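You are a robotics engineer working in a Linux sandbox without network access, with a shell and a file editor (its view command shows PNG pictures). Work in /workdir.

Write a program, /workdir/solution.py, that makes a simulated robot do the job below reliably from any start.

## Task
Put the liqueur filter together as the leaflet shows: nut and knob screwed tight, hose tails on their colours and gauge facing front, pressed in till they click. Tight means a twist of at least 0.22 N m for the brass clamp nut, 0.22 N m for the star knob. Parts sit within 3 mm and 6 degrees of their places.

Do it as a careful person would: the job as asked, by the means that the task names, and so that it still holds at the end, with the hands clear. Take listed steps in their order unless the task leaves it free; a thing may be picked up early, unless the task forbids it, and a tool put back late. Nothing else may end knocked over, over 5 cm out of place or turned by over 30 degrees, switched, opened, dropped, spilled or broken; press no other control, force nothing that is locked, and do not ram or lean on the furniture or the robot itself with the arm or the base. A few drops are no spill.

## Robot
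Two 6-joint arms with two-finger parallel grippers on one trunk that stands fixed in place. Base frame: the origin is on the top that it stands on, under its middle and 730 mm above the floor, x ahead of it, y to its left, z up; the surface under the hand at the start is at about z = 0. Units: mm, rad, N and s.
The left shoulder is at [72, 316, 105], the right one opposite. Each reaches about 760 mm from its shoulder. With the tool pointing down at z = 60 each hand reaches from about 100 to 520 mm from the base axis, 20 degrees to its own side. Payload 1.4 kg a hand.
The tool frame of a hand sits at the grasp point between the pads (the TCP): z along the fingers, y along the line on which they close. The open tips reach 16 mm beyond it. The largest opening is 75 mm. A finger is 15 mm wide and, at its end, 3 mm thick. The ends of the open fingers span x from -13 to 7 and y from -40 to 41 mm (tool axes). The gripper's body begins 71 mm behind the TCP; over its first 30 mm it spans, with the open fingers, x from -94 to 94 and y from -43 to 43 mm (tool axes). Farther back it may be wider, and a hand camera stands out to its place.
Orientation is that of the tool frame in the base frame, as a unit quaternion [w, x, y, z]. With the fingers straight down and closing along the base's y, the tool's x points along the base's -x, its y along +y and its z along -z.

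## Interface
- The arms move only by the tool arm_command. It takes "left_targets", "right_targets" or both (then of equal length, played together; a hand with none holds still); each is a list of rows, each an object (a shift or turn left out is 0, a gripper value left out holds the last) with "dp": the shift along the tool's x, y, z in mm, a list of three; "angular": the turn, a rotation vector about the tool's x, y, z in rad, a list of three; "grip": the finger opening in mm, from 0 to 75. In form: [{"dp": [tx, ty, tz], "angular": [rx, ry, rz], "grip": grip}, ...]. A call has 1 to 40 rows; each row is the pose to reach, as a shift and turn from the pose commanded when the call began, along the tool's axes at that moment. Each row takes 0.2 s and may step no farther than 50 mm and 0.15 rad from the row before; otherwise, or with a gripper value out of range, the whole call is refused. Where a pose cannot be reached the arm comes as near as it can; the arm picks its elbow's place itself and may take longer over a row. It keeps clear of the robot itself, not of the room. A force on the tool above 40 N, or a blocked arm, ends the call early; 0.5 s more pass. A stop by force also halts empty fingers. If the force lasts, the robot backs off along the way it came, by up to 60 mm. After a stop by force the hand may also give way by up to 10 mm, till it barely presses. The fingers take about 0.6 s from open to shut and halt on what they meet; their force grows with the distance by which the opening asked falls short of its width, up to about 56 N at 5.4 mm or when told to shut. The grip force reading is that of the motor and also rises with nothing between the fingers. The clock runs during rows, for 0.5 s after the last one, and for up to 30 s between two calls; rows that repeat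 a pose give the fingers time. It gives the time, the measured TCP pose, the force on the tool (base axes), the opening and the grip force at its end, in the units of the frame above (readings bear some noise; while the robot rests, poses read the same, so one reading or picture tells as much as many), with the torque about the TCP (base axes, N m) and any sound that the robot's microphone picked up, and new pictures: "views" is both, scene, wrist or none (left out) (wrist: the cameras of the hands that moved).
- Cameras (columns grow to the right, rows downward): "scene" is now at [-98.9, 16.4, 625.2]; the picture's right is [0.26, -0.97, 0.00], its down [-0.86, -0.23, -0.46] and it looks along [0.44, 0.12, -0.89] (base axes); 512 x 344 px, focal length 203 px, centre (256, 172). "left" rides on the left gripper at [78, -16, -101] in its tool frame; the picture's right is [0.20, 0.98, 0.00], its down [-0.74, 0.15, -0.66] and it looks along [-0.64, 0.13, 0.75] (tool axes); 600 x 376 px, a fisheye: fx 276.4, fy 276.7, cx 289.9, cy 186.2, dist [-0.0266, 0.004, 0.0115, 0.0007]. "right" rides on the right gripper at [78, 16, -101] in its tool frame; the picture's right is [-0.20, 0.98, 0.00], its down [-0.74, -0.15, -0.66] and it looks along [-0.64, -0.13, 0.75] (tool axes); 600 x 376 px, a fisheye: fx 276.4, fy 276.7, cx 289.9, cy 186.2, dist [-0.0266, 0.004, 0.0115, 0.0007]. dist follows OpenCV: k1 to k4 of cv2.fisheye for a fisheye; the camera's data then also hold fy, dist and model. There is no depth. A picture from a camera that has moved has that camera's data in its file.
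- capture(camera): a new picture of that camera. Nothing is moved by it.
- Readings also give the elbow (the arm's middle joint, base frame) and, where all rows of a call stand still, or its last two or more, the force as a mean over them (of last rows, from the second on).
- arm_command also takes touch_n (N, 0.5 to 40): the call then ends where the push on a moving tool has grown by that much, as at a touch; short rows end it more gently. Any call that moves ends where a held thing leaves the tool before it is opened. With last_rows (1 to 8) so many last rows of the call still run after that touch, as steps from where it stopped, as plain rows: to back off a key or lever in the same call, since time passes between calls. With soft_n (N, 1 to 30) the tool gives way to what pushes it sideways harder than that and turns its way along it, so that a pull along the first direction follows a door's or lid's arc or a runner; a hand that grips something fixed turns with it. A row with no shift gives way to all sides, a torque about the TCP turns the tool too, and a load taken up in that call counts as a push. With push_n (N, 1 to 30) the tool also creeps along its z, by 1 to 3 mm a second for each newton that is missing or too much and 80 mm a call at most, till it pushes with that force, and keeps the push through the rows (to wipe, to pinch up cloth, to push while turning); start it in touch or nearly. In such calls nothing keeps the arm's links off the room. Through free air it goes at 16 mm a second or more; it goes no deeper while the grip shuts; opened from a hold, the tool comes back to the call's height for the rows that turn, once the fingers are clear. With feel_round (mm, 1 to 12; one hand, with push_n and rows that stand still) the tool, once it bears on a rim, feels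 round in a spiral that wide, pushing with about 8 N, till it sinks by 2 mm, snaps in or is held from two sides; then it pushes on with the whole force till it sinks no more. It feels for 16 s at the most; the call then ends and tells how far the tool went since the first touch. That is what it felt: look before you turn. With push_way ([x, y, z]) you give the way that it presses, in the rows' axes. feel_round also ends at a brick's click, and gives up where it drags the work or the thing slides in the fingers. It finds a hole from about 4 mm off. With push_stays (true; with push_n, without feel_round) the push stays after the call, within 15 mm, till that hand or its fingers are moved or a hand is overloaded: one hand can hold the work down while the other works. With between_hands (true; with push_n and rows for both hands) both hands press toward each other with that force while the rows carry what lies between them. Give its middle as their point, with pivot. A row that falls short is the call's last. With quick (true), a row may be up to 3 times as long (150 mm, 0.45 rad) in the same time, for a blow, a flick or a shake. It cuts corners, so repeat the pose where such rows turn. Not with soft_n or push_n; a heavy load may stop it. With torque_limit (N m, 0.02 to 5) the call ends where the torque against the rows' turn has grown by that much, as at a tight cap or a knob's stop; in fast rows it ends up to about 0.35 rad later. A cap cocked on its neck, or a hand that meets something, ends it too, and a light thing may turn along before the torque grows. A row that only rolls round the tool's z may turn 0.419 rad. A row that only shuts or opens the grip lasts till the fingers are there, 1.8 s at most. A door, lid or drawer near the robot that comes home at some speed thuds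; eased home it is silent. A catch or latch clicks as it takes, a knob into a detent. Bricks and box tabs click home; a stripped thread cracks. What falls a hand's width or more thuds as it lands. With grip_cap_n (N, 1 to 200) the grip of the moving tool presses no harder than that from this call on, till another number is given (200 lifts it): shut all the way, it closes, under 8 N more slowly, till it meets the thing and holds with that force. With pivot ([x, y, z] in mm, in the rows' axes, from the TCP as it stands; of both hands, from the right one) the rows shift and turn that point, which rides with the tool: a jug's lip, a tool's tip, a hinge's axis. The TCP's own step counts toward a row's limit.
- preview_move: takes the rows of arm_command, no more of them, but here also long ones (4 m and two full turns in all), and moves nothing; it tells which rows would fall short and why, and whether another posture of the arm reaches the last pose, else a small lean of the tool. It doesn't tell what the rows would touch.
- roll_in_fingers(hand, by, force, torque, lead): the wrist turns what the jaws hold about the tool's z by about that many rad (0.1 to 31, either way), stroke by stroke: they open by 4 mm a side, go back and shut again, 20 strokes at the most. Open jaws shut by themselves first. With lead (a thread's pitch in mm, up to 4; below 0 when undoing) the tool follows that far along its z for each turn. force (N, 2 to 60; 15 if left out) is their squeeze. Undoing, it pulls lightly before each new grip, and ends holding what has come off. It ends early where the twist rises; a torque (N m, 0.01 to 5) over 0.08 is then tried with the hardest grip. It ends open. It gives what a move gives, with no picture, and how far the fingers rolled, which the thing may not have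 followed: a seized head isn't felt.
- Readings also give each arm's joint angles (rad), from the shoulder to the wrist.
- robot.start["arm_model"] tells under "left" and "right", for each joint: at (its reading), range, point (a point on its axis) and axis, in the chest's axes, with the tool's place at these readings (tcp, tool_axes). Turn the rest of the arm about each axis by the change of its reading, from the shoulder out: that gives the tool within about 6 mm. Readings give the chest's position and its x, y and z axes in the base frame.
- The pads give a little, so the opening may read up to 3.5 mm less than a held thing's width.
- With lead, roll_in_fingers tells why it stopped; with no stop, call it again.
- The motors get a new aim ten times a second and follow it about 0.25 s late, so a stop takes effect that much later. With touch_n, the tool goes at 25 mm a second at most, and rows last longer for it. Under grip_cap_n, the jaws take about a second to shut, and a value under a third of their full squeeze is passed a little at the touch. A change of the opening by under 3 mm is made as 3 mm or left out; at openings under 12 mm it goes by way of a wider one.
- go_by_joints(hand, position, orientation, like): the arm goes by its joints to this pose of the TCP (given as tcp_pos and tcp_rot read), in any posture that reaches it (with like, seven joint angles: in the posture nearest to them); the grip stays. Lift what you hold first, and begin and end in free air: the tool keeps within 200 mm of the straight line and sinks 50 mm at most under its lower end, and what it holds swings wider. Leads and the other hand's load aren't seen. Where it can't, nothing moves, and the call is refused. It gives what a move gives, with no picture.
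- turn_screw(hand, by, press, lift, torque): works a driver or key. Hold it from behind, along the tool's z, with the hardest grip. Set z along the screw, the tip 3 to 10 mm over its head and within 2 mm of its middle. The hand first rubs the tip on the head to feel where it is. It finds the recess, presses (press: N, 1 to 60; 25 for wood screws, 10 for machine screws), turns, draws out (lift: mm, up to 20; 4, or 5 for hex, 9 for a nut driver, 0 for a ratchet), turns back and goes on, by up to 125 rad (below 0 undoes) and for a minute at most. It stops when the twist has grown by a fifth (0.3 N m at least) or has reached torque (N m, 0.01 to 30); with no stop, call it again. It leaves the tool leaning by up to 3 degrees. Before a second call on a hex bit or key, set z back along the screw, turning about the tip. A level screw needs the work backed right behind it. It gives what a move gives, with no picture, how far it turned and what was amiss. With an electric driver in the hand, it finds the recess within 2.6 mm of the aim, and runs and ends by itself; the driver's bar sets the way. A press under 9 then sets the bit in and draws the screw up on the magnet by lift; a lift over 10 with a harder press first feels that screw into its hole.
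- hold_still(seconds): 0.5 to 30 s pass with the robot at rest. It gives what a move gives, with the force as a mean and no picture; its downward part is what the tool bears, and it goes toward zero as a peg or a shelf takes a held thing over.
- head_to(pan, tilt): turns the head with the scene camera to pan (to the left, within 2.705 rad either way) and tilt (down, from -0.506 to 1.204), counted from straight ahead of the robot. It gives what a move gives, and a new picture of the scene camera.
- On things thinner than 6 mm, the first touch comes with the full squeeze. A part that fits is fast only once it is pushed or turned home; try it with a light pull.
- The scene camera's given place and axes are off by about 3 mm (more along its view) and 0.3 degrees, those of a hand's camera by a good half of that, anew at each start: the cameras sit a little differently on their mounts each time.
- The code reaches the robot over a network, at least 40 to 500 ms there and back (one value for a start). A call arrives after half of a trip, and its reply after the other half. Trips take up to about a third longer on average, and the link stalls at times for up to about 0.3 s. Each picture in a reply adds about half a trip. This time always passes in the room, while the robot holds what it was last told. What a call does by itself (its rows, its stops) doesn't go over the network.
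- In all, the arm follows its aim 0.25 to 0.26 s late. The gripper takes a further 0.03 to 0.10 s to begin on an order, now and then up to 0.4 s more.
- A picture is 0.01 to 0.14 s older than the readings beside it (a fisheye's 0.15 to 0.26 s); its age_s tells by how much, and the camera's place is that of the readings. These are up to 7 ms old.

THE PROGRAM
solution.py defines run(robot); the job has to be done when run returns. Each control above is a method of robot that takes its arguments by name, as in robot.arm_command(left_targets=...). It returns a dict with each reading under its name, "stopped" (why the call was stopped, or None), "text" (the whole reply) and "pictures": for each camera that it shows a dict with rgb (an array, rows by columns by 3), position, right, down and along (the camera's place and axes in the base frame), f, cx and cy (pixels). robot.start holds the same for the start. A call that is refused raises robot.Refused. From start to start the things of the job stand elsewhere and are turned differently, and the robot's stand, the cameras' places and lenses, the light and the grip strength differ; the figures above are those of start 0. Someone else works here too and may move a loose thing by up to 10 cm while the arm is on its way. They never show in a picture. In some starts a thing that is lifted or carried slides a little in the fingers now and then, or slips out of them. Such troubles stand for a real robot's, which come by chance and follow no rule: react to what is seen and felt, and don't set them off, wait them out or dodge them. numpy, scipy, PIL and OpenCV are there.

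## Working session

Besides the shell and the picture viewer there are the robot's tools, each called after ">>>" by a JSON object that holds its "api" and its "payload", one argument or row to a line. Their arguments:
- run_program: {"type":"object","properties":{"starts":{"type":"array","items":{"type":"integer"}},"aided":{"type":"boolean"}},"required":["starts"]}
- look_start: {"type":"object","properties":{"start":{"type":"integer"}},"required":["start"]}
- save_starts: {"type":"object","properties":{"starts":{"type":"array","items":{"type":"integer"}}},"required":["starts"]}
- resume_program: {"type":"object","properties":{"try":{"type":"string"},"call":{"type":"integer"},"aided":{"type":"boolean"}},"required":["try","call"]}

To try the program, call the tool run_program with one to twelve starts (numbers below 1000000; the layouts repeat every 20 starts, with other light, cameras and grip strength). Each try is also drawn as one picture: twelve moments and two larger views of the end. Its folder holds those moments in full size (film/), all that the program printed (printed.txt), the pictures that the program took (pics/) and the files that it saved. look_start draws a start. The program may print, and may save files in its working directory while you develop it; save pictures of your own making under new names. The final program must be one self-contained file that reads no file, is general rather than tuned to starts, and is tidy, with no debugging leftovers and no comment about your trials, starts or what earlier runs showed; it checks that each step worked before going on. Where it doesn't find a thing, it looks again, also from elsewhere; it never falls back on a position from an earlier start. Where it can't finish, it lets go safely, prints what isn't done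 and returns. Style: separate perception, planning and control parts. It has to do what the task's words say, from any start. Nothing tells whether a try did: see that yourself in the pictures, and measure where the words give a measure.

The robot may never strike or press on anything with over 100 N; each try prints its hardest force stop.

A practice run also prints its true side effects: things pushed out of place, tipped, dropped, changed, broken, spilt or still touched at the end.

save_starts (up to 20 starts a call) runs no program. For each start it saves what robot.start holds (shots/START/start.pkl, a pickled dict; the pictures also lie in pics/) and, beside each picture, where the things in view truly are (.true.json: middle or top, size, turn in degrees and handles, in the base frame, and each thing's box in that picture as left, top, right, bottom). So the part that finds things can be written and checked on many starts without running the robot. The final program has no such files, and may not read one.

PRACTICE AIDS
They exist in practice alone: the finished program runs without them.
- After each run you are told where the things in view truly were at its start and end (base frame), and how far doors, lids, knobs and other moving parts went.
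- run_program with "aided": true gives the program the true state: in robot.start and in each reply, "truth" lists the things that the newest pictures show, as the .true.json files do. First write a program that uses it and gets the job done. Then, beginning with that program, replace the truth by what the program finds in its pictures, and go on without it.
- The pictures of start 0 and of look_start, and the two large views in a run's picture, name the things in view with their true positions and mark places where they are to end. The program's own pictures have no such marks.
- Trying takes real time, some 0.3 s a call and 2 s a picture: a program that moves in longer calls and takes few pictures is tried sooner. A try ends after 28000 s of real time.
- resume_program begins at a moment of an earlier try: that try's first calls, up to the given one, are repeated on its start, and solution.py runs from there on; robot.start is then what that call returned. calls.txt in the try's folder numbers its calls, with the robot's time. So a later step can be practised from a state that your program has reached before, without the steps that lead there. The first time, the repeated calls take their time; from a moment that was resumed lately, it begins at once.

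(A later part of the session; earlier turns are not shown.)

```bash
cd /workdir; cat t_eng.py; cat t1.py; cat t3.py; cat dev.py
```

```text
import sys; sys.path.insert(0,'/workdir'); sys.path.insert(0,'/workdir/src')
from a_geometry import *
import pickle
np.set_printoptions(precision=2,suppress=True,linewidth=170)
def gripper(hand,width):
    s=Shape(); m=1 if hand=='left' else -1
    for side in(1,-1):
        tip=[(x,y,z) for x,y,z in [(7,0,16),(7,2.5,16),(-2,0,16),(-2,2.5,16),(7,0,-12),(7,6.5,-12),(-16,0,-12),(-16,5,-12)]]
        root=[(7,0,-12),(7,6.5,-12),(-16,0,-12),(-16,5,-12),(7,23,-50),(7,23,-68),(7,4,-68),(-88,4,-62),(-88,23,-68),(-88,4,-68)]
        for P in(tip,root):
            P=np.array(P,float); P[:,1]=side*(P[:,1]+width/2); s.solids.append(Solid(P))
    s.solids.append(Solid(corners((8,-92),(-48,48),(-63,-200))))
    return s
class View:
    def __init__(s,P,tool=None):
        s.rgb=P['rgb']; s.f=vec(P['f'],P.get('fy',P['f'])); s.c=vec(P['cx'],P['cy']); s.k=P.get('dist')
        s.pose=Pose(P['position'],Rotation.from_matrix(np.c_[P['right'],P['down'],P['along']]).as_matrix())
        im=cv2.GaussianBlur(s.rgb.astype(np.float32),(0,0),0.7)
        s.gx=cv2.Sobel(im,-1,1,0,scale=1/8); s.gy=cv2.Sobel(im,-1,0,1,scale=1/8); s.blockers=[]
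    def project(s,X):
        c=(X-s.pose.p)@s.pose.R
        if s.k is None: return c[...,:2]/c[...,2:]*s.f+s.c
        r=np.hypot(c[...,0],c[...,1])+1e-9; t=np.arctan2(r,c[...,2]); k=s.k
        return c[...,:2]*(t*(1+k[0]*t**2+k[1]*t**4+k[2]*t**6+k[3]*t**8)/r)[...,None]*s.f+s.c
    def visible(s,shape,pose):
        eye=pose.inv(s.pose.p); P,T=shape.edges(eye); d=np.linalg.norm(P-eye,axis=1)
        ok=shape.entry(eye,(P-eye)/d[:,None],-0.25)>d-1.2
        W=pose(P); rays=(W-s.pose.p)/d[:,None]
        for b,bp,g in s.blockers: ok&=b.entry(bp.inv(s.pose.p),rays@bp.R,g)>d
        uv=s.project(W); h,w=s.rgb.shape[:2]
        ok&=(uv[:,0]>3)&(uv[:,0]<w-4)&(uv[:,1]>3)&(uv[:,1]<h-4)
        if s.k is not None: ok&=np.linalg.norm(uv-s.c,axis=1)<292
        return P[ok],T[ok],np.where(ok)[0]
    def normals(s,pose,P,T):
        uv=s.project(pose(P)); t=unit(s.project(pose(P+T*0.3))-uv); return uv,np.c_[-t[:,1],t[:,0]]
    def response(s,xy,n):
        xy=xy.astype(np.float32); g=[cv2.remap(G,xy[...,0],xy[...,1],cv2.INTER_CUBIC) for G in(s.gx,s.gy)]
        a=g[0]*n[:,0,None,None]+g[1]*n[:,1,None,None]; b=g[1]*n[:,0,None,None]-g[0]*n[:,1,None,None]
        return np.maximum(np.linalg.norm(a,axis=-1)-0.7*np.linalg.norm(b,axis=-1),0)
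    def search(s,shape,pose,R,step=2):
        P,T,_=s.visible(shape,pose); uv,n=s.normals(pose,P,T)
        g=np.mgrid[-R:R+1:step,-R:R+1:step].reshape(2,-1).T
        r=s.response(uv[:,None]+g,n); sc=(r/(r+8)).mean(0); i=sc.argmax(); return sc[i],g[i],uv.mean(0)
    def match(s,shape,pose,L):
        P,T,idx=s.visible(shape,pose); uv,n=s.normals(pose,P,T)
        o=np.arange(-L-0.5,L+0.6,0.5); r=s.response(uv[:,None]+o[:,None]*n[:,None],n)
        pk=(r[:,1:-1]>=r[:,:-2])&(r[:,1:-1]>r[:,2:]); sc=pk*r[:,1:-1]/(r[:,1:-1]+10)*np.exp(-.5*(o[1:-1]/(0.6*L))**2)
        j=sc.argmax(1)+1; i=np.arange(len(j)); a,b,c=r[i,j-1],r[i,j],r[i,j+1]
        off=o[j]+0.25*np.clip((a-c)/np.minimum(a-2*b+c,-1e-6),-1,1); w=np.where(sc.max(1)>0,b*b/(b*b+16),0)
        return P,uv+off[:,None]*n,n,w,idx
    def fit(s,shape,pose,Ls=(5,4,3,2,2)):
        for L in Ls:
            P,tg,n,w,idx=s.match(shape,pose,L)
            for it in range(4):
                f=lambda q:((s.project(q(P))-tg)*n).sum(1)
                e=f(pose); h=np.array([.1,.1,.1,1e-3,1e-3,1e-3]); J=np.stack([(f(pose.stepped(d))-e) for d in np.diag(h)],1)/h
                ww=w/(1+(e/(0.2*L))**2); H=J.T@(J*ww[:,None])+np.diag([1e-3]*3+[10]*3)
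                pose=pose.stepped(-np.linalg.solve(H,J.T@(ww*e)))
        e=f(pose); return pose,(w*(np.abs(e)<0.8)).mean(),len(e),np.sqrt(np.diag(np.linalg.inv(H)))*0.4
    def draw(s,items,k=3):
        im=cv2.resize(s.rgb,None,fx=k,fy=k,interpolation=cv2.INTER_CUBIC)
        for shape,pose in items:
            P,T,_=s.visible(shape,pose)
            for u in (s.project(pose(P))+.5)*k-.5: cv2.circle(im,tuple((u*4).round().astype(int)),3,(255,0,255),-1,cv2.LINE_AA,2)
        return im
def qpose(r,h):
    q=r[h+'_tcp_rot']; return Pose(r[h+'_tcp_pos'],Rotation.from_quat([*q[1:],q[0]]).as_matrix())
def wrist(r,h):
    v=View(r['pictures'][h]); v.tool=qpose(r,h); v.blockers=[(gripper(h,r[h+'_grip_width']),v.tool,2.5)]; return v
from t_eng import *
from dev import sheet
D0=dict(foot=10,hx=105,hy=50,top=43,px=80,py=24,pr=16,ph=6.5,br=31,bz=53,sr=8,sz=98,tr=6,tz=113,rr=4.5,rz=161)
def base(D,rod=True):
    s=Shape(); s.block(115,65,0,D['foot'],5).block(D['hx'],D['hy'],D['foot'],D['top'],4)
    for x,y in((-1,-1),(1,-1),(-1,1)):
        at=Pose((x*D['px'],y*D['py'],0)); s.ring(D['pr'],D['top'],at).ring(D['ph'],D['top'],at)
    s.tube(D['br'],D['top'],D['bz']).tube(D['sr'],D['bz'],D['sz']).tube(D['tr'],D['sz'],D['tz']).tube(D['rr'],D['tz'],D['rz'])
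    return s
def locate(v,S,pose):
    best=None
    for a in np.arange(-8,9,2):
        p=pose.turned(spin(unit(pose.p-v.pose.p),a),v.pose.p); sc,g,m=v.search(S,p,30)
        if best is None or sc>best[0]: best=(sc,g,m,p)
    sc,g,m,p=best
    from dev import ray
    Pd=dict(cx=v.c[0],cy=v.c[1],f=v.f[0],fy=v.f[1],dist=v.k,right=v.pose.R[:,0],down=v.pose.R[:,1],along=v.pose.R[:,2])
    p=p.turned(swing(ray(Pd,m),ray(Pd,m+g)),v.pose.p)
    return v.fit(S,p,(7,6,5,4,3,2,2))
if __name__=='__main__':
    S=base(D0); ims=[]
    st,log=pickle.load(open('runs/008_start14/log.pkl','rb'))
    t=[t for t in st['truth'] if t['name']=='filter base'][0]; T=Pose([*t['centre'][:2],0],spin(UP,t['yaw']))
    for l in [l for l in log if l[1]=='cal'][::5]:
        h=list(l[3]['pictures'])[0]; v=wrist(l[3],h)
        p,q,n,sd=locate(v,S,T); print(h,q,n,p.minus(T)*[1,1,1,57.3,57.3,57.3],sd[:3])
        ims.append(v.draw([(S,p)])[:620,450:1350])
    sheet(ims,2,'v/a.png')
from t_eng import *
from dev import Kin
V=pickle.load(open('cal.pkl','rb')); k=[0,1,3,4,5,6]
rows=[];
G=0
for s in (14,9,25):
  st,log=pickle.load(open(f'runs/008_start{s}/log.pkl','rb'))
  for h in('left','right'):
    K=Kin(st['arm_model'][h],np.array(st['chest position']))
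    for x in [x for x in V if x['s']==s and x['h']==h]:
        i=[j for j,l in enumerate(log) if l[3]['t']==x['r']['t']][0]
        q=np.array(x['r'][h+'_joint angles'])[k]; qp=np.array(log[i-1][3][h+'_joint angles'])[k]
        t=qpose(x['r'],h); c=Pose(*x['cam']); tr=Pose(*x['true']).shifted([0,0,6.7])
        e=(tr@c.inv@t).minus(t); p,R,J,P=K.fk(q,True)
        Mt=np.zeros((6,6)); Mt[:3,:3]=R; Mt[3:,3:]=R; Mt[:3,3:]=np.cross(R.T,t.p-c.p).T
        # gravity torque: masses at the link middles
        ms=[(0,P[0]),(1.5,(P[1]+P[2])/2),(1.0,(P[2]+P[3])/2),(.45,P[3]),(.4,P[4]),(.7,P[5]+R[:,2]*40)]
        tg=np.array([sum(np.cross(cm-P[j],[0,0,-9.81*m])@J[3:,j] for m,cm in ms[j:])/1000 for j in range(6)])
        yaw=np.r_[np.cross(UP,t.p-vec(370,0,0)),UP]
        rows.append((G,e,J,Mt,np.tanh((q-qp)/0.02),tg,yaw,q))
    G+=1
W=np.array([1,1,1,200,200,200.])
def solve(name,extra,n,per=False,pr=1):
    m=12+(n if per else 0); N=G*m+(0 if per else n)+12; A=[];b=[]
    for g,e,J,Mt,sg,tg,yaw,q in rows:
        a=np.zeros((6,N)); a[:,g*m:g*m+6]=J; a[:,g*m+6:g*m+12]=Mt
        if n:
            o=g*m+12 if per else G*m; a[:,o:o+n]=extra(J,sg,tg,q)
        o=N-12+g//2*4; a[:,o]=yaw; a[:3,o+1:o+4]=np.eye(3)
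        A.append(a*W[:,None]); b.append(e*W)
    A=np.vstack(A);b=np.concatenate(b)
    reg=np.r_[np.tile(np.r_[[20]*6,[.5]*3,[200]*3,[pr]*(m-12)],G),[pr]*(0 if per else n),[200,2,2,1]*3]
    x=np.linalg.solve(A.T@A+np.diag(reg**2),A.T@b); r=(A@x-b).reshape(-1,6)
    print(name,r.std(0)*[1,1,1,.286,.286,.286])
    if n and not per: print('   ',x[G*m:G*m+n]*1000)
    if per:
        for g in range(G): print('   ',np.degrees(x[g*m:g*m+6]),x[g*m+6:g*m+9],x[g*m+12:g*m+m]*1000)
solve('offs',None,0)
solve('backlash',lambda J,sg,tg,q:J*sg,6)
solve('grav',lambda J,sg,tg,q:J*tg,6)
solve('both',lambda J,sg,tg,q:np.c_[J*sg,J*tg],12)
solve('scale',lambda J,sg,tg,q:J*q,6)
solve('scale per',lambda J,sg,tg,q:J*q,6,True,20)
solve('backl per',lambda J,sg,tg,q:J*sg,6,True,20)
solve('grav per',lambda J,sg,tg,q:J*tg,6,True,20)
print(np.array([r[5] for r in rows]).mean(0),np.array([r[5] for r in rows]).std(0))
import numpy as np, pickle, cv2
from scipy.spatial.transform import Rotation as Rot
np.set_printoptions(precision=2,suppress=True,linewidth=160)
def qR(q): return Rot.from_quat([q[1],q[2],q[3],q[0]]).as_matrix()
def Rq(R):
    x,y,z,w=Rot.from_matrix(R).as_quat(); return [float(w),float(x),float(y),float(z)]
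def rv(R): return Rot.from_matrix(R).as_rotvec()
def Rv(v): return Rot.from_rotvec(v).as_matrix()
DOWN=np.diag([-1.,1,-1])
def ori(yaw=0,pitch=0,roll=0):
    "yaw about base z, fingers leaned outward by pitch, then roll about tool z (deg)"
    return Rv([0,0,np.radians(yaw)])@Rv([0,-np.radians(pitch),0])@DOWN@Rv([0,0,np.radians(roll)])
class Kin:
    def __init__(s,m,chest):
        k=[0,1,3,4,5,6]; s.k=k
        s.q0=np.array(m['at'])[k]; s.lim=np.array(m['range'])[k]
        s.p=np.array(m['point'])[k]+chest; s.a=np.array(m['axis'])[k]; s.a/=np.linalg.norm(s.a,axis=1)[:,None]
        s.tcp=np.array(m['tcp'])+chest; s.R=Rot.from_matrix(np.array(m['tool_axes']).T).as_matrix()
    def fk(s,q,jac=False):
        R=np.eye(3); t=np.zeros(3); P=[];A=[]
        for i in range(6):
            P.append(R@s.p[i]+t); A.append(R@s.a[i])
            Ri=Rv(s.a[i]*(q[i]-s.q0[i])); t=R@(s.p[i]-Ri@s.p[i])+t; R=R@Ri
        p=R@s.tcp+t
        if jac:
            P=np.array(P);A=np.array(A)
            return p,R@s.R,np.vstack([np.cross(A,p-P).T,A.T]),P
        return p,R@s.R
    def ik(s,p,R,q=None):
        q=np.array(s.q0 if q is None else q,float); W=np.array([1,1,1,200,200,200.])
        for it in range(60):
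            pp,RR,J,_=s.fk(q,True); e=np.r_[p-pp,rv(R@RR.T)]*W
            if np.linalg.norm(e)<0.05: break
            J=J*W[:,None]; d=np.linalg.solve(J.T@J+25*np.eye(6),J.T@e)
            q=np.clip(q+d*min(1,0.4/np.abs(d).max()),s.lim[:,0],s.lim[:,1])
        return q,np.linalg.norm(e)
class Bot:
    def __init__(s,robot):
        s.r=robot; s.last=dict(robot.start); s.log=[]; s.n=0; s.verbose=False
        s.cmd={h:s.pose(h) for h in('left','right')}
        if 'arm_model' in robot.start:
            s.kin={h:Kin(robot.start['arm_model'][h],np.array(robot.start['chest position'])) for h in('left','right')}
    def pose(s,h): return np.array(s.last[h+'_tcp_pos']),qR(s.last[h+'_tcp_rot'])
    def call(s,name,tag='',**k):
        r=getattr(s.r,name)(**k); s.last.update(r); s.log.append((name,tag,k,r,{h:(c[0].copy(),c[1].copy()) for h,c in s.cmd.items()})); return r
    def move(s,h,p=None,R=None,grip=None,step=30,astep=0.12,hold=0,tag='',**k):
        p0,R0=s.cmd[h]; p=p0 if p is None else np.array(p,float); R=R0 if R is None else R
        d=R0.T@(p-p0); w=rv(R0.T@R); n=int(max(1,np.ceil(np.linalg.norm(d)/step),np.ceil(np.linalg.norm(w)/astep)))
        if n+hold>40:
            s.move(h,(p+p0)/2,R0@Rv(w/2),grip,step,astep); return s.move(h,p,R,grip,step,astep,hold,tag,**k)
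        rows=[dict(dp=list(d*min(1,i/n)),angular=list(w*min(1,i/n))) for i in range(1,n+1+hold)]
        if grip is not None:
            for r in rows: r['grip']=grip
        s.cmd[h]=(p,R)
        r=s.call('arm_command',tag,**{h+'_targets':rows},**k)
        pm,Rm=s.pose(h)
        bad=[v for kk,v in r.items() if 'out of reach' in kk]
        if bad or r['stopped']: s.cmd[h]=(pm,Rm); print('   RESYNC',bad)
        if s.verbose: print(f"{tag} t={r['t']} {h} cmd",p,'err',pm-p,'rot',np.degrees(rv(Rm@R.T)),'F',r[h+'_ft_force'],'g',r[h+'_grip_width'],r['stopped'] or '')
        return r
    def go(s,h,p,pitch,roll=0,yaw=None,**k):
        R=ori(az(h,p) if yaw is None else yaw,pitch,roll)
        e=s.kin[h].ik(np.array(p,float),R)[1]
        if e>0.5: print('unreach',p,pitch,e); return
        return s.move(h,p,R,**k)
    def save(s): pickle.dump((s.r.start,s.log),open('log.pkl','wb'))
def ray(P,uv):
    uv=np.asarray(uv,float); x=(uv[...,0]-P['cx'])/P['f']; y=(uv[...,1]-P['cy'])/P.get('fy',P['f'])
    if 'dist' in P:
        k=P['dist']; td=np.hypot(x,y)+1e-12; t=td.copy()
        for _ in range(8): t=td/(1+k[0]*t**2+k[1]*t**4+k[2]*t**6+k[3]*t**8)
        d=np.stack([x/td*np.sin(t),y/td*np.sin(t),np.cos(t)],-1)
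    else: d=np.stack([x,y,np.ones_like(x)],-1)
    return d@np.array([P['right'],P['down'],P['along']])
def proj(P,X):
    c=(np.asarray(X,float)-P['position'])@np.array([P['right'],P['down'],P['along']]).T
    if 'dist' in P:
        k=P['dist']; r=np.hypot(c[...,0],c[...,1])+1e-12; t=np.arctan2(r,c[...,2]); s=t*(1+k[0]*t**2+k[1]*t**4+k[2]*t**6+k[3]*t**8)/r
    else: s=1/c[...,2]
    return np.stack([c[...,0]*s*P['f']+P['cx'],c[...,1]*s*P.get('fy',P['f'])+P['cy']],-1)
def onz(P,uv,z):
    d=ray(P,uv); return P['position']+d*((z-P['position'][2])/d[...,2])[...,None]
CAM={'left':np.array([78,-16,-101.]),'right':np.array([78,16,-101.])}
AX={'left':np.array([60,300.]),'right':np.array([60,-300.])}
def az(h,p): return np.degrees(np.arctan2(p[1]-AX[h][1],p[0]-AX[h][0]))
def sheet(ims,cols,path,scale=1):
    ims=[cv2.resize(i,None,fx=scale,fy=scale,interpolation=cv2.INTER_CUBIC) if scale!=1 else i for i in ims]
    while len(ims)%cols: ims.append(ims[0]*0)
    cv2.imwrite(path,np.vstack([np.hstack(ims[i:i+cols]) for i in range(0,len(ims),cols)])[...,::-1])
```

View /workdir/start0/pics/000_scene.png

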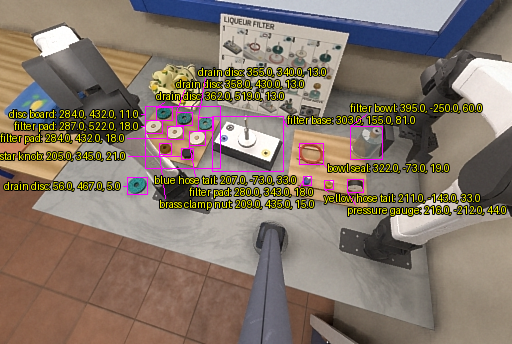

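```bash
cd /workdir; cat runs/009_start14/printed.txt | head -80; cat solution.py; python -c "
import json
t=json.load(open('shots/0/pics/000_scene.true.json'))
print(type(t))
for x in (t if isinstance(t,list) else t.get('things',t)): print(x)
"; ls shots/0/pics runs/009_start14 runs/009_start14/film; cat runs/009_start14/calls.txt | head
```

```text
1 1.5 [[1.3, 0.5, 1.6, 1.2, 0.9, 1.3, 0.7, 0.8], [0.5, 1.5, 1.2, 1.6, 1.4, 2.5, 2.7, 1.0]]
1 4 [[0.4, 0.6, 0.9, 0.8, 0.7, 1.0, 0.8, 1.6], [1.9, 1.9, 1.9, 0.7, 0.9, 1.3, 0.7, 0.6]]
1 15 [[0.6, 0.6, 0.7, 1.2, 0.6, 2.1, 1.2, 0.6], [0.2, 1.2, 0.4, 2.8, 1.4, 0.4, 1.3, 1.1]]
0.8 1.5 [[2.8, 1.3, 0.8, 0.6, 1.2, 1.7, 1.0, 1.0], [1.9, 1.3, 1.9, 0.5, 0.7, 0.7, 1.0, 1.1]]
0.8 4 [[2.6, 1.7, 0.8, 1.7, 0.9, 1.7, 1.3, 1.0], [0.9, 0.9, 0.8, 1.7, 0.9, 0.8, 1.2, 0.7]]
0.8 15 [[1.4, 0.7, 1.3, 1.9, 1.3, 0.5, 0.7, 1.0], [1.1, 1.0, 0.5, 0.6, 0.3, 1.6, 0.2, 1.0]]
gbj 0.7999999999999972 [1.5 1.5 0.3]
touch stopped in row 8 (right hand): the force on the tool changed by as much as was asked; the commanded pose now lies on the row's line, as far along as the tool got [ 168.2 -120.6   17.2] [-0.6, 0.1, 2.0] 90.8
20 [ 0.2   1.8   3.6   0.52 -0.23 -0.1 ] F [-0.6 -0.2  0.6] [-0.02  0.01 -0.04] dq [ 1.88 -9.84 -7.5   7.42 -1.26  3.67] tau [ 0.05 -0.05  0.08  0.16 -0.07  0.06] None
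10 [ 0.5   2.2   6.6   0.52 -0.23 -0.1 ] F [ 0.6 -0.3  4. ] [ 0.03 -0.04 -0.02] dq [  1.69 -14.3  -16.32  20.69  -1.26   3.48] tau [-0.16 -0.82 -0.81  0.11  0.13 -0.01] None
0 [ 0.4   2.2  15.9   0.52 -0.23 -0.1 ] F [ 0.4  2.3 14.5] [-0.04 -0.03 -0.03] dq [  2.03 -33.8  -37.79  61.66  -1.26   3.82] tau [ 0.15 -2.98 -3.42  0.1  -0.11  0.07] None
-10 [ 0.3   2.3  25.2   0.52 -0.23 -0.1 ] F [-1.3  0.5 23. ] [ 0.08 -0.07  0.01] dq [  2.56 -54.83 -58.17 103.08  -1.26   4.36] tau [ 0.3  -4.53 -4.25  0.91 -0.23  0.05] None
-20 [-1.2   0.   32.7   0.04  0.15 -0.1 ] F [ 0.6  1.4 30.7] [ 0.05 -0.09  0.02] dq [  1.93 -74.21 -70.72 145.68  -2.73   3.71] tau [ 0.06 -6.08 -6.15  0.91 -0.02 -0.01] None
-30 [-1.2  -0.3  41.3  -0.27  0.24 -0.1 ] F [-3.4 -0.1 38.3] [ 0.11 -0.2   0.01] dq [  2.29 -93.32 -89.86 189.39  -1.23   4.07] tau [ 0.61 -7.31 -6.34  1.99 -0.39  0.12] None
Traceback (most recent call last):
  File "solution.py", line 48, in run
    a.line(P.shifted([0,0,40]),step=15)
    ~~~~~~^^^^^^^^^^^^^^^^^^^^^^^^^^^^^
  File "solution.py", line 25, in line
    s.send(out+out[-1:]*hold,**k)
    ~~~~~~^^^^^^^^^^^^^^^^^^^^^^^
  File "solution.py", line 17, in send
    s.last=s.r.arm_command(**{s.h+'_targets':rows},**k); s.aim=poses[-1]; s.log.append((s.K.solve(s.aim),s.last))
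           ~~~~~~~~~~~~~~~^^^^^^^^^^^^^^^^^^^^^^^^^^^^^
Refused: row 1 steps farther than a row can; nothing moved
import sys; sys.path.insert(0,"/workdir")
from t_eng import *
from dev import ori,az,Rq
class A:
    def __init__(s,robot,h):
        s.r=robot; s.h=h; s.last=robot.start; s.K=Chain(robot.start['arm_model'][h],np.array(robot.start['chest position']))
        s.aim=qpose(s.last,h); s.d=np.array([4,10,10,8,6,6])*1e-3; s.lead=np.zeros(6); s.log=[]
    @property
    def pose(s): return qpose(s.last,s.h)
    @property
    def q(s): return s.K.solve(s.pose)
    def send(s,poses,grip=None,**k):
        rows=[]
        for P in poses:
            D=s.aim.inv@P; rows.append(dict(dp=D.p.tolist(),angular=rotvec(D.R).tolist()))
            if grip is not None: rows[-1]['grip']=grip
        s.last=s.r.arm_command(**{s.h+'_targets':rows},**k); s.aim=poses[-1]; s.log.append((s.K.solve(s.aim),s.last))
        for k,v in s.last.items():
            if 'out of reach' in k: print('SHORT',v)
    def line(s,T,step=25,comp=1,hold=0,**k):
        P=s.pose; d=T.minus(P); n=int(max(1,np.ceil(norm(d[:3])/step),np.ceil(norm(d[3:])/0.1))); prev=s.q; out=[]
        for i in range(1,n+1):
            q=s.K.solve(P.toward(T,i/n)); dq=q-prev; prev=q
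            s.lead=np.where(np.abs(dq)>7e-4,np.sign(dq)*s.d*comp,s.lead); out.append(s.K.pose(q+s.lead))
        s.send(out+out[-1:]*hold,**k)
def run(robot):
    a=A(robot,'right'); rng=np.random.default_rng(0)
    P0=Pose([300,-200,185],ori(22,25)); a.line(P0)
    for comp in(1,0.8):
      for size in (1.5,4,15):
        E=[]
        for i in range(8):
            T=P0.shifted(rng.normal(size=3)*size/1.7); a.line(T,comp=comp); e1=a.pose.minus(T)[:3]
            a.line(T,comp=comp); e2=a.pose.minus(T)[:3]; E.append([norm(e1),norm(e2)])
        print(comp,size,np.array(E).T.round(1).tolist())
    T=P0.shifted([0,0,3]); t=a.last['t']
    r=robot.go_by_joints(hand='right',position=T.p.tolist(),orientation=Rq(T.R)); a.last=r; a.aim=T; print('gbj',r['t']-t,a.pose.minus(T)[:3])
    # stiffness: press on the table
    for P in (Pose([170,-120,60],ori(58,0)),Pose([200,-50,60],ori(60,35))):
        a.line(P.shifted([0,0,60]),grip=0); a.line(P.shifted([0,0,-25]),step=8)
        a.line(P.shifted([0,0,-60]),step=3,touch_n=4); print('touch',a.last['stopped'],a.pose.p,a.last['right_ft_force'],a.last['t'])
        a.line(P); r=robot.go_by_joints(hand='right',position=P.p.tolist(),orientation=Rq(P.R)); a.last=r; a.aim=P
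        for z in (20,10,0,-10,-20,-30):
            T=Pose([*P.p[:2],z],P.R); a.send([a.aim.toward(T,i/6) for i in range(1,7)]+[T]*2)
            q=a.q; J=a.K.jacobian(q); F=np.array(a.last['right_ft_force']); M=np.array(a.last['right_wrist_torque'])
            print(z,a.pose.minus(T)*[1,1,1,57,57,57],'F',F,M,'dq',(q-a.K.solve(T))*1000,'tau',J[:3].T@F/1000+J[3:].T@M,a.last['stopped'])
            if a.last['stopped']: break
        a.line(P.shifted([0,0,40]),step=15)
    a.line(Pose([300,-300,150],ori(0,10)))
    r=robot.preview_move(right_targets=[dict(dp=[200,0,0],angular=[0,1,0])]); print({k:v for k,v in r.items() if k!='pictures'})
<class 'dict'>
{'name': 'filter base', 'centre': [303.0, 155.0, 81.0], 'size': [230.0, 130.0, 161.0], 'yaw': -98.0, 'tilt': 0, 'foot_top_z': [0.0, 161.0], 'box': [212, 116, 283, 171]}
{'name': 'drain disc', 'centre': [362.0, 519.0, 13.0], 'size': [58.0, 58.0, 10.0], 'yaw': 88.0, 'tilt': 0, 'foot_top_z': [8.0, 18.0], 'box': [156, 107, 172, 120]}
{'name': 'filter pad', 'centre': [287.0, 522.0, 18.0], 'size': [58.0, 58.0, 4.0], 'yaw': 88.0, 'tilt': 0, 'foot_top_z': [16.0, 20.0], 'box': [145, 120, 162, 133]}
{'name': 'drain disc', 'centre': [358.0, 430.0, 13.0], 'size': [58.0, 58.0, 10.0], 'yaw': 88.0, 'tilt': 0, 'foot_top_z': [8.0, 18.0], 'box': [176, 112, 192, 125]}
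{'name': 'filter pad', 'centre': [284.0, 432.0, 18.0], 'size': [58.0, 58.0, 4.0], 'yaw': 88.0, 'tilt': 0, 'foot_top_z': [16.0, 20.0], 'box': [167, 126, 183, 139]}
{'name': 'drain disc', 'centre': [355.0, 340.0, 13.0], 'size': [58.0, 58.0, 10.0], 'yaw': 88.0, 'tilt': 0, 'foot_top_z': [8.0, 18.0], 'box': [198, 117, 213, 130]}
{'name': 'filter pad', 'centre': [280.0, 343.0, 18.0], 'size': [58.0, 58.0, 4.0], 'yaw': 88.0, 'tilt': 0, 'foot_top_z': [16.0, 20.0], 'box': [189, 131, 205, 145]}
{'name': 'drain disc', 'centre': [56.0, 467.0, 5.0], 'size': [58.0, 58.0, 10.0], 'yaw': -107.0, 'tilt': 0, 'foot_top_z': [0.0, 10.0], 'box': [127, 177, 147, 194]}
{'name': 'bowl seal', 'centre': [322.0, -73.0, 19.0], 'size': [83.0, 83.0, 5.0], 'yaw': 94.0, 'tilt': 0, 'foot_top_z': [16.0, 21.0], 'box': [299, 143, 323, 164]}
{'name': 'filter bowl', 'centre': [395.0, -250.0, 60.0], 'size': [82.0, 82.0, 105.0], 'yaw': -129.0, 'tilt': 0, 'foot_top_z': [8.0, 113.0], 'box': [350, 126, 382, 159]}
{'name': 'brass clamp nut', 'centre': [209.0, 435.0, 15.0], 'size': [37.0, 37.0, 14.0], 'yaw': 88.0, 'tilt': 0, 'foot_top_z': [8.0, 22.0], 'box': [159, 143, 171, 154]}
{'name': 'star knob', 'centre': [205.0, 345.0, 21.0], 'size': [40.0, 40.0, 26.0], 'yaw': 88.0, 'tilt': 0, 'foot_top_z': [8.0, 34.0], 'box': [181, 148, 193, 159]}
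{'name': 'blue hose tail', 'centre': [207.0, -73.0, 33.0], 'size': [24.0, 24.0, 48.0], 'yaw': -86.0, 'tilt': 0, 'foot_top_z': [9.0, 57.0], 'box': [303, 176, 311, 185]}
{'name': 'yellow hose tail', 'centre': [211.0, -143.0, 33.0], 'size': [24.0, 24.0, 48.0], 'yaw': -86.0, 'tilt': 0, 'foot_top_z': [9.0, 57.0], 'box': [324, 180, 333, 189]}
{'name': 'pressure gauge', 'centre': [216.0, -212.0, 44.0], 'size': [45.0, 18.0, 71.0], 'yaw': -86.0, 'tilt': 0, 'foot_top_z': [9.0, 80.0], 'box': [347, 179, 363, 192]}
{'name': 'disc board', 'centre': [284.0, 432.0, 11.0], 'size': [270.0, 218.0, 21.0], 'yaw': -92.0, 'tilt': 0, 'foot_top_z': [0.0, 21.0], 'box': [145, 106, 220, 168]}
runs/009_start14:
calls.txt
film
film.png
pics
printed.txt
solution.py

runs/009_start14/film:
00_0s.png
01_11s.png
02_21s.png
03_26s.png
04_36s.png
05_47s.png
06_59s.png
07_70s.png
08_81s.png
09_86s.png
10_97s.png
11_106s.png

shots/0/pics:
000_left.json
000_left.png
000_left.true.json
000_right.json
000_right.png
000_right.true.json
000_scene.json
000_scene.png
000_scene.true.json
1 2.0 s arm_command
2 2.8 s arm_command
3 3.6 s arm_command
4 4.4 s arm_command
5 5.2 s arm_command
6 6.1 s arm_command
7 6.9 s arm_command
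8 7.7 s arm_command
9 8.5 s arm_command
10 9.4 s arm_command
```

```bash
cd /workdir; ls -la v; for d in runs/004_start0 runs/005_start0 runs/006_start5; do echo $d; ls $d/pics | grep png | tr '\n' ' '; echo; done; python -c "
import pickle
s=pickle.load(open('shots/0/start.pkl','rb'))
print(s.keys()); print(s['arm_model']['left']); print(s['text'][:1500] if 'text' in s else '')
print({k:(v if k!='rgb' else v.shape) for k,v in s['pictures']['left'].items()})
"
```

```text
total 13228
drwxr-xr-x 2 agent agent    4096 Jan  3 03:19 .
drwxr-xr-x 9 agent agent    4096 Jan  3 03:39 ..
-rw-r--r-- 1 agent agent 1809985 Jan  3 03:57 a.png
-rw-r--r-- 1 agent agent 1747193 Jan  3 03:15 s0.png
-rw-r--r-- 1 agent agent 3659213 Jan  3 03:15 sc0.png
-rw-r--r-- 1 agent agent 3613600 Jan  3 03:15 sc1.png
-rw-r--r-- 1 agent agent 2695227 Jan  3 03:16 w.png
runs/004_start0
000_left.png 000_right.png 000_scene.png 002_left.png 004_left.png 005_left.png 006_left.png 007_left.png 008_left.png 010_left.png 011_left.png 015_right.png 016_right.png 018_right.png 019_right.png 020_right.png 021_right.png 
runs/005_start0
000_left.png 000_right.png 000_scene.png 001_right.png 002_right.png 003_right.png 005_right.png 006_right.png 007_right.png 008_right.png 010_right.png 011_right.png 012_right.png 014_right.png 015_right.png 016_right.png 018_right.png 020_right.png 021_right.png 023_right.png 024_right.png 025_left.png 027_left.png 028_left.png 029_left.png 031_left.png 032_left.png 033_left.png 035_left.png 036_left.png 037_left.png 039_left.png 040_left.png 
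runs/006_start5
000_left.png 000_right.png 000_scene.png 120_right.png 121_right.png 122_right.png 124_right.png 126_right.png 128_right.png 130_right.png 131_right.png 132_right.png 135_right.png 136_right.png 140_right.png 140_scene.png 142_right.png 144_right.png 147_right.png 
dict_keys(['stopped', 'text', 't', 'left_tcp_pos', 'left_tcp_rot', 'left_ft_force', 'left_wrist_torque', 'left_grip_width', 'left_grip_force', 'left_joint angles', 'left_elbow', 'right_tcp_pos', 'right_tcp_rot', 'right_ft_force', 'right_wrist_torque', 'right_grip_width', 'right_grip_force', 'right_joint angles', 'right_elbow', 'chest position', 'chest axes', 'head pan, tilt', 'pictures', 'arm_model'])
{'at': [-0.93026, 0.05376, 0.0, 1.75947, 1.31615, 1.58109, -0.92276], 'range': [[-2.58309, 3.01942], [-1.53589, 2.05949], [0.0, 0.0], [0.03491, 3.05433], [-1.53589, 1.53589], [0.03491, 3.10669], [-2.05949, 2.05949]], 'point': [[60.0, 300.0, -40.9], [72.0, 316.0, 0.0], [72.0, 316.0, 0.0], [80.4, 327.4, 263.7], [231.2, 529.6, 263.1], [255.3, 562.0, 189.6], [231.7, 530.9, 153.8]], 'axis': [[0.0, 0.0, -1.0], [-0.8018, 0.5976, 0.0], [0.0, 0.0, 0.0], [-0.8018, 0.5976, 0.0], [-0.8018, 0.5976, 0.0], [0.5975, 0.8017, 0.0124], [0.0009, -0.0161, 0.9999]], 'slides': [False, False, False, False, False, False, False], 'tcp': [187.6, 532.7, 22.9], 'tool_axes': [[-1.0, -0.0076, 0.0007], [-0.0076, 0.9998, 0.0161], [-0.0009, 0.0161, -0.9999]]}
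t: 0.0
left_tcp_pos: [187.5, 532.6, 127.9]
left_tcp_rot: [0.0, -0.003, 1.0, 0.008]
left_ft_force: [-0.7, 0.0, -0.9]
left_wrist_torque: [-0.01, 0.0, 0.0]
left_grip_width: 75.0
left_grip_force: 0.1
left_joint angles: [-0.93, 0.054, 0.0, 1.759, 1.316, 1.581, -0.923]
left_elbow: [80.0, 327.1, 369.2]
right_tcp_pos: [304.2, -295.9, 127.1]
right_tcp_rot: [-0.004, 0.001, 1.0, 0.003]
right_ft_force: [0.6, 0.6, 0.4]
right_wrist_torque: [0.01, -0.01, 0.02]
right_grip_width: 75.0
right_grip_force: 0.1
right_joint angles: [0.01, 0.07, 0.0, 1.747, 1.333, 1.564, 0.012]
right_elbow: [98.0, -300.0, 367.9]
chest position: [-0.1, 0.1, 104.9]
chest axes: [[1.0, 0.0, 0.0], [0.0, 1.0, 0.0], [0.0, 0.0, 1.0]]
head pan, tilt: [0.262, 1.098]
{'position': array([109.8, 514.8, 228.3]), 'right': array([-0.2102,  0.9775,  0.0153]), 'down': array([0.7387, 0.1486, 0.6575]), 'along': array([ 0.6404,  0.1495, -0.7533]), 'f': 276.4, 'cx': 289.9, 'cy': 186.2, 'fy': 276.7, 'dist': array([-0.0266,  0.004 ,  0.0115,  0.0007]), 'model': 'fisheye', 'age_s': 0.164, 'rgb': (376, 600, 3)}
```

```bash
cd /workdir; python -c "
import cv2,numpy as np
fs=['005_start0/pics/%s.png'%n for n in ['003_right','008_right','012_right','016_right','021_right','024_right','029_left','033_left','037_left']]
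ims=[cv2.imread('runs/'+f)[::-1,::-1] for f in fs]
cv2.imwrite('v/a.png',np.vstack([np.hstack(ims[i:i+3]) for i in range(0,9,3)]))
fs=['006_start5/pics/%s.png'%n for n in ['120_right','122_right','126_right','130_right','132_right','136_right','140_right','144_right','147_right']]
ims=[cv2.imread('runs/'+f)[::-1,::-1] for f in fs]
cv2.imwrite('v/b.png',np.vstack([np.hstack(ims[i:i+3]) for i in range(0,9,3)]))
"
```

```text
(no output)
```

View /workdir/v/a.png

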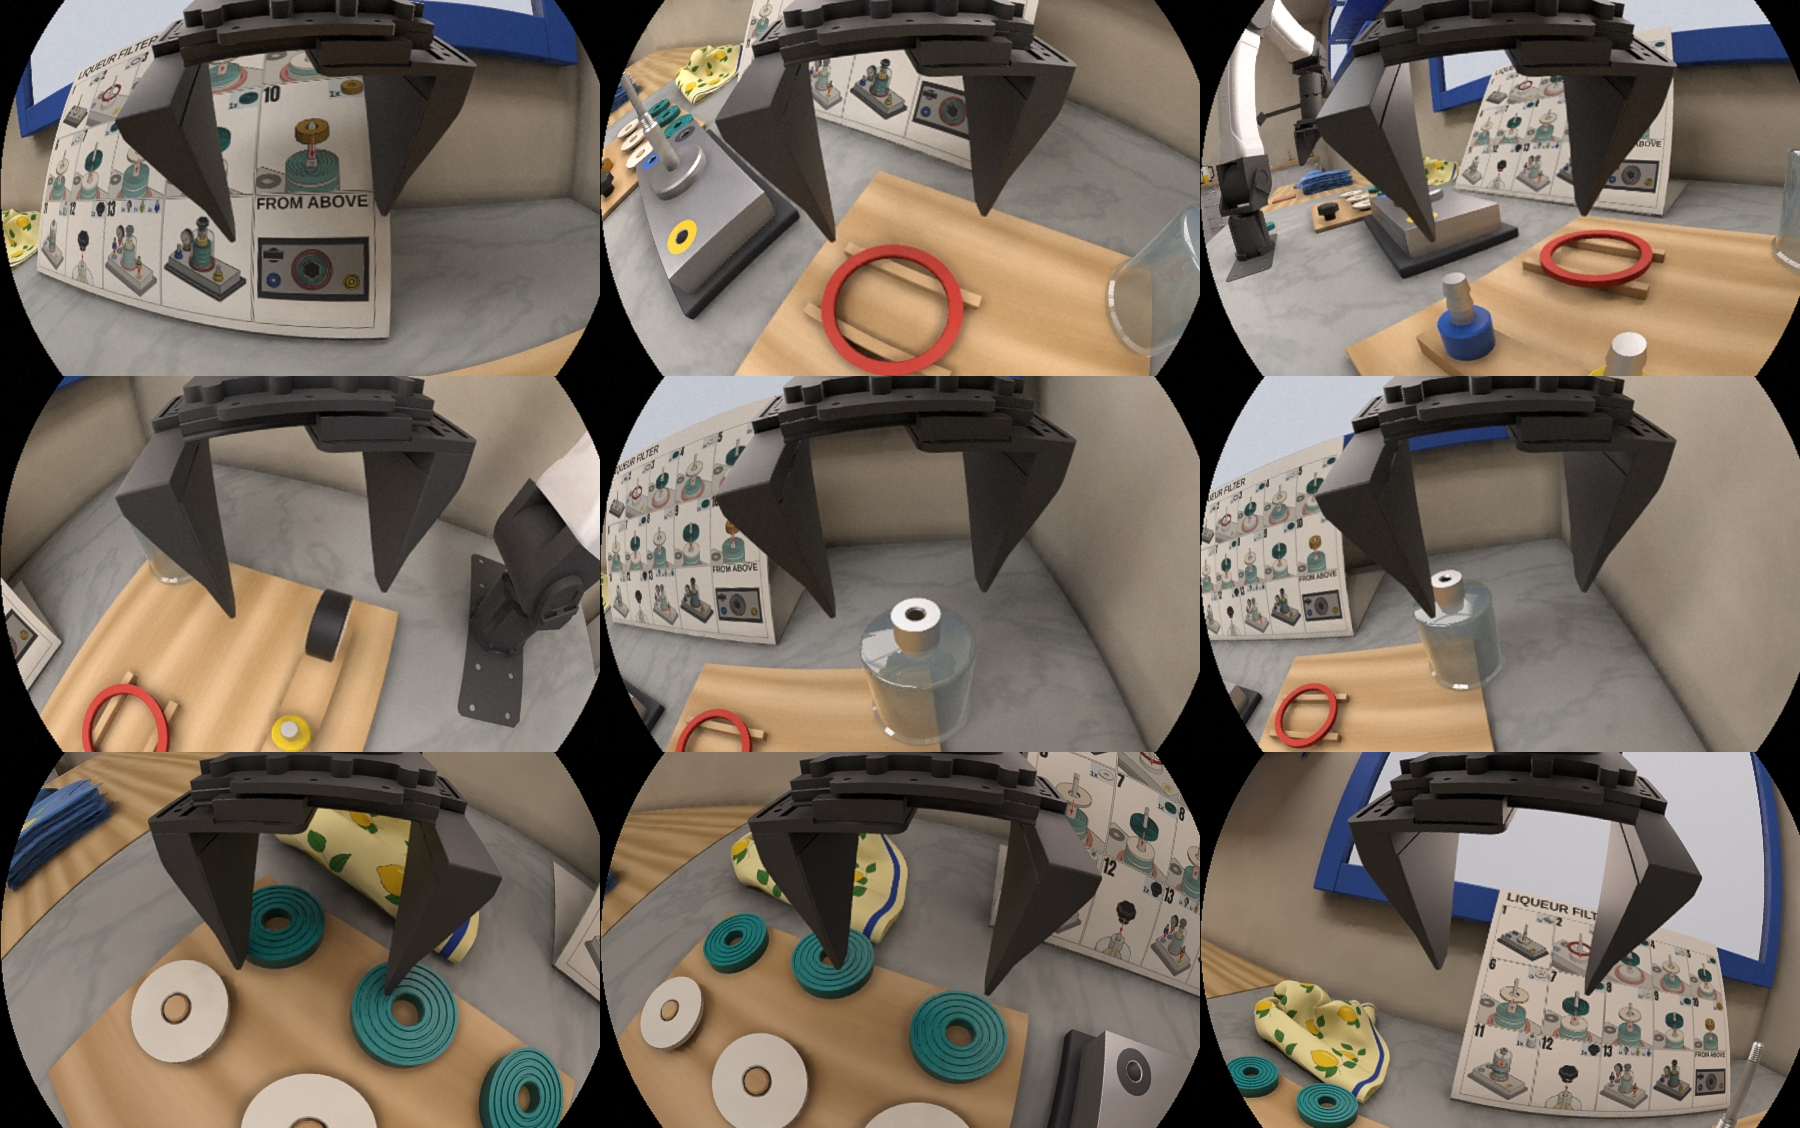

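View /workdir/v/b.png

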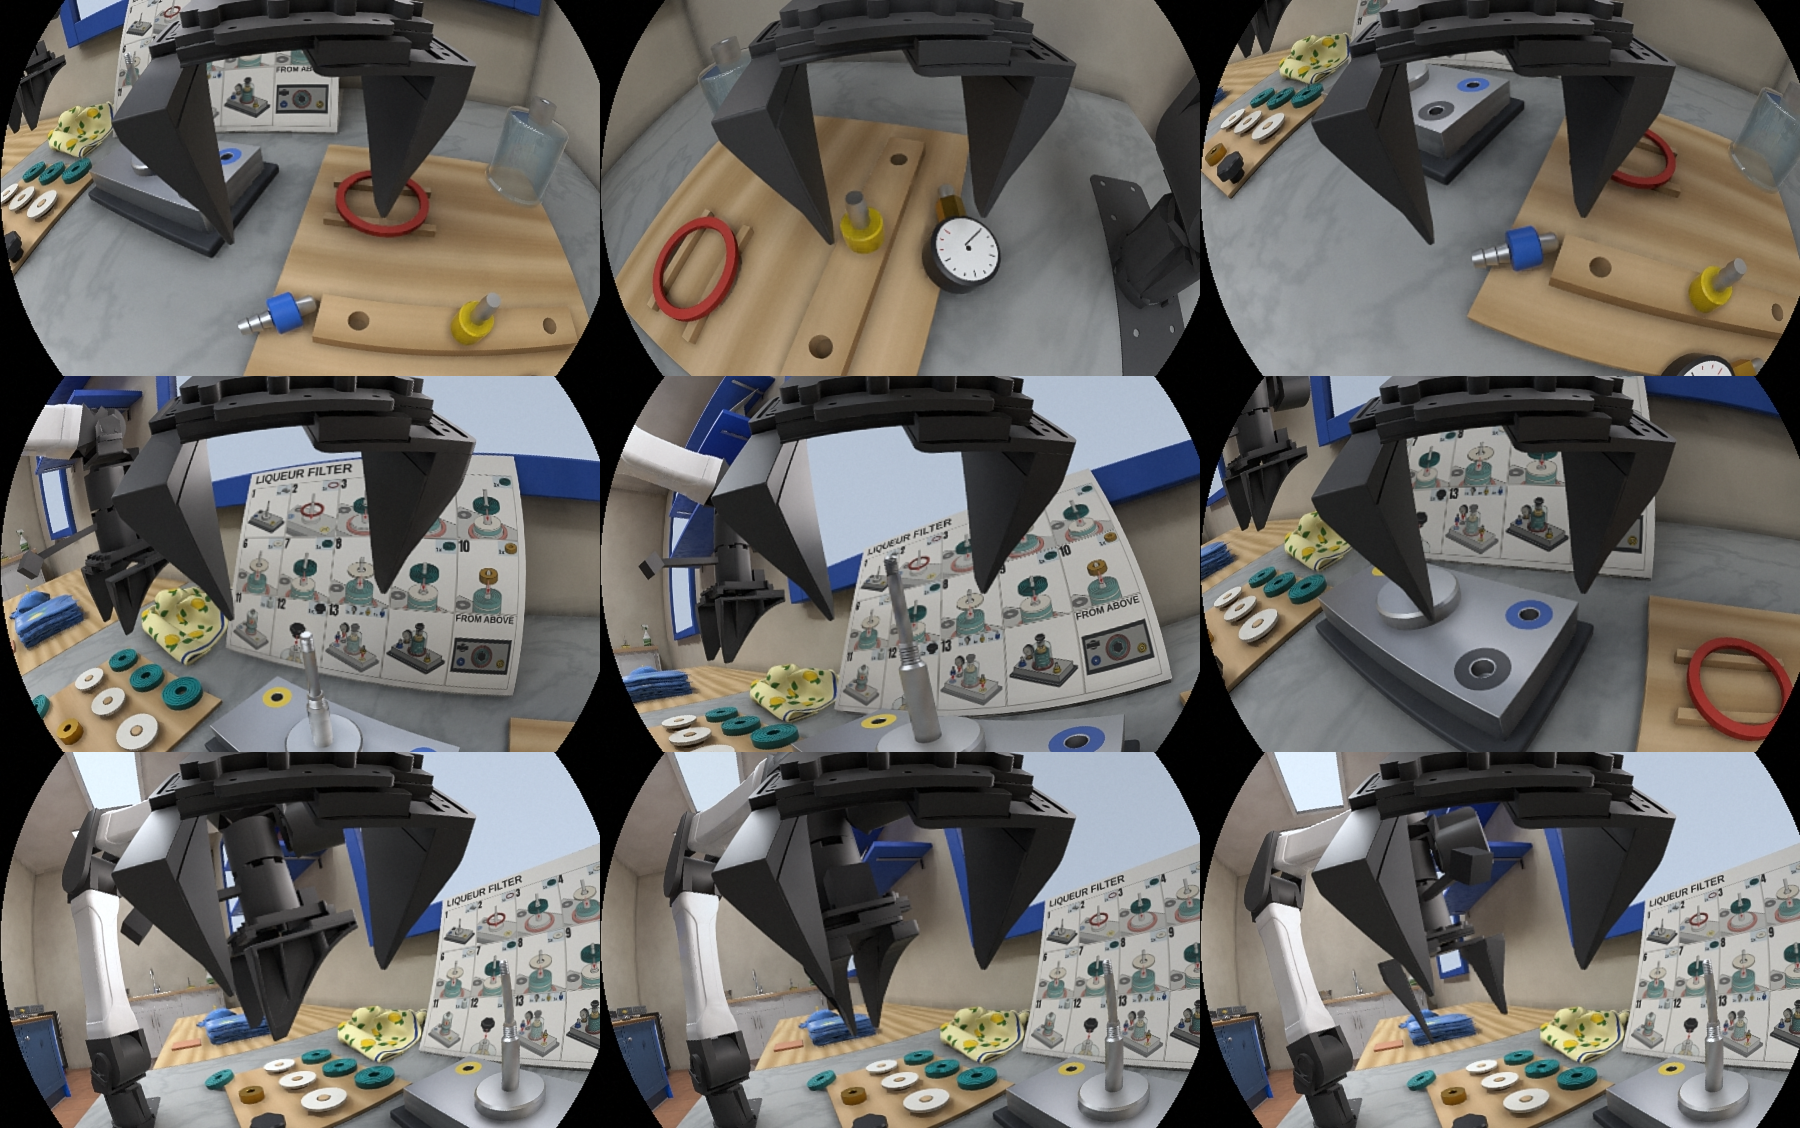

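```bash
cd /workdir; python -c "
import cv2,numpy as np,glob
fs=sorted(glob.glob('runs/004_start0/pics/0*_[lr]*.png'))[2:]+['runs/005_start0/pics/%s.png'%n for n in ['010_right','011_right','014_right','015_right','018_right','020_right','025_left','027_left','028_left','031_left']]
ims=[]
for f in fs:
    im=cv2.resize(cv2.imread(f)[::-1,::-1],None,fx=.5,fy=.5,interpolation=cv2.INTER_AREA); cv2.putText(im,f[5:8]+f.split('/')[-1][:-4],(5,15),0,.5,(0,255,255),1); ims.append(im)
while len(ims)%6: ims.append(ims[0]*0)
cv2.imwrite('v/a.png',np.vstack([np.hstack(ims[i:i+6]) for i in range(0,len(ims),6)]))
"; python t3.py
```

```text
offs [1.08 1.08 1.42 0.23 0.28 0.27]
backlash [0.93 0.83 1.4  0.22 0.27 0.22]
    [-3.13 -0.58  0.47 -0.41 -2.49 -0.95]
grav [1.07 1.08 1.41 0.22 0.27 0.27]
    [ 0.    0.06  2.5   8.53 15.17  2.07]
both [0.92 0.84 1.39 0.22 0.26 0.22]
    [-3.05 -0.63  0.37 -0.13 -2.08 -0.95  0.    0.16  0.91  6.35  7.98 -3.59]
scale [1.04 1.05 1.43 0.23 0.26 0.26]
    [-8.92 -1.64 -0.18 -5.99 -7.87 -2.04]
scale per [0.9  0.92 0.96 0.23 0.27 0.27]
    [ 0.14  1.96 -2.68  2.79  0.89 -3.48] [-0.26 -0.07 -1.27] [-16.23  -5.02   7.97   1.65  -4.98  -2.07]
    [ 1.63  1.23 -1.8   2.5   3.83 -1.66] [ 1.61 -1.08 -4.04] [-27.31  -6.47   6.2   -1.38 -11.22   2.06]
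    [ 0.99 -1.95  1.94 -1.14  1.44 -0.08] [ 0.56  0.13 -0.15] [ 10.05  16.08  -8.76 -14.31  -1.22  -6.11]
    [ 0.54  2.23 -2.17  3.53  1.15 -1.65] [-0.97 -0.21 -1.82] [-28.92 -18.15   1.87  -4.36 -10.67  -0.32]
    [ 1.28 -0.75  0.29  1.83  4.74  3.56] [-1.64 -0.61  5.19] [  7.54  -3.68 -15.53 -26.98 -18.19  -5.4 ]
    [ 0.24 -0.4  -0.35 -0.07  0.68  2.53] [-2.89  0.92 -0.48] [-2.52  8.47  5.08  1.09 -6.86 -0.55]
backl per [0.91 0.83 1.28 0.22 0.27 0.21]
    [-0.62  1.52 -1.54  2.77  0.52 -3.44] [-0.98 -0.2  -0.04] [-3.09 -1.67  0.24 -1.05 -1.8  -0.47]
    [ 0.49  1.01 -1.2   2.53  2.84 -1.69] [ 1.36 -0.35 -2.71] [-4.28  0.16  3.55  1.21 -2.96 -0.27]
    [ 1.64 -1.23  0.9  -2.11  1.36  0.17] [ 0.73  0.32 -1.98] [-1.59  1.04 -0.29 -0.97 -0.09 -4.45]
    [-1.07  1.65 -1.71  3.21 -0.06 -2.05] [-1.26  0.41 -0.75] [-3.84 -2.47  0.16 -0.76 -2.4  -1.73]
    [ 1.62 -0.39 -1.03 -0.01  2.93  3.52] [-1.9  -0.34  2.85] [-2.6  -0.69 -1.2  -1.34 -3.7  -0.63]
    [ 0.12 -0.25  0.02 -0.05  0.1   2.48] [-3.05  0.83 -1.39] [-2.56  0.76  0.71 -0.03 -2.54  0.7 ]
grav per [1.01 1.1  0.96 0.24 0.28 0.26]
    [-0.65  2.04 -3.32  2.45  0.46 -3.53] [-0.12 -0.25  0.42] [ 0.   -1.    4.11 12.9   3.74  0.01]
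    [ 0.57  1.31 -3.67  2.3   2.9  -1.52] [ 1.74 -1.03 -2.58] [ 0.   -0.86  7.38  6.05 16.08  0.  ]
    [ 1.58 -2.98  1.51 -2.52  1.36 -0.03] [ 0.05  0.31 -0.79] [ 0.    2.99 -0.4   6.71 14.15 -0.  ]
    [-0.78  2.46 -4.39  3.27  0.21 -1.68] [-1.32 -0.14  0.73] [ 0.   -1.8   6.96  9.02  0.99 -0.  ]
    [ 1.66 -1.    1.56 -0.99  3.17  3.58] [-1.8  -0.53  4.65] [ 0.    0.7  -7.59 24.43 48.81 -0.  ]
    [ 0.09 -0.66 -0.36 -0.04  0.04  2.45] [-2.96  1.03 -0.38] [ 0.    0.7   1.48  0.82 13.46 -0.  ]
[ 0.    6.84  5.57  0.74 -0.01  0.  ] [0.   1.65 0.25 0.14 0.09 0.  ]
```

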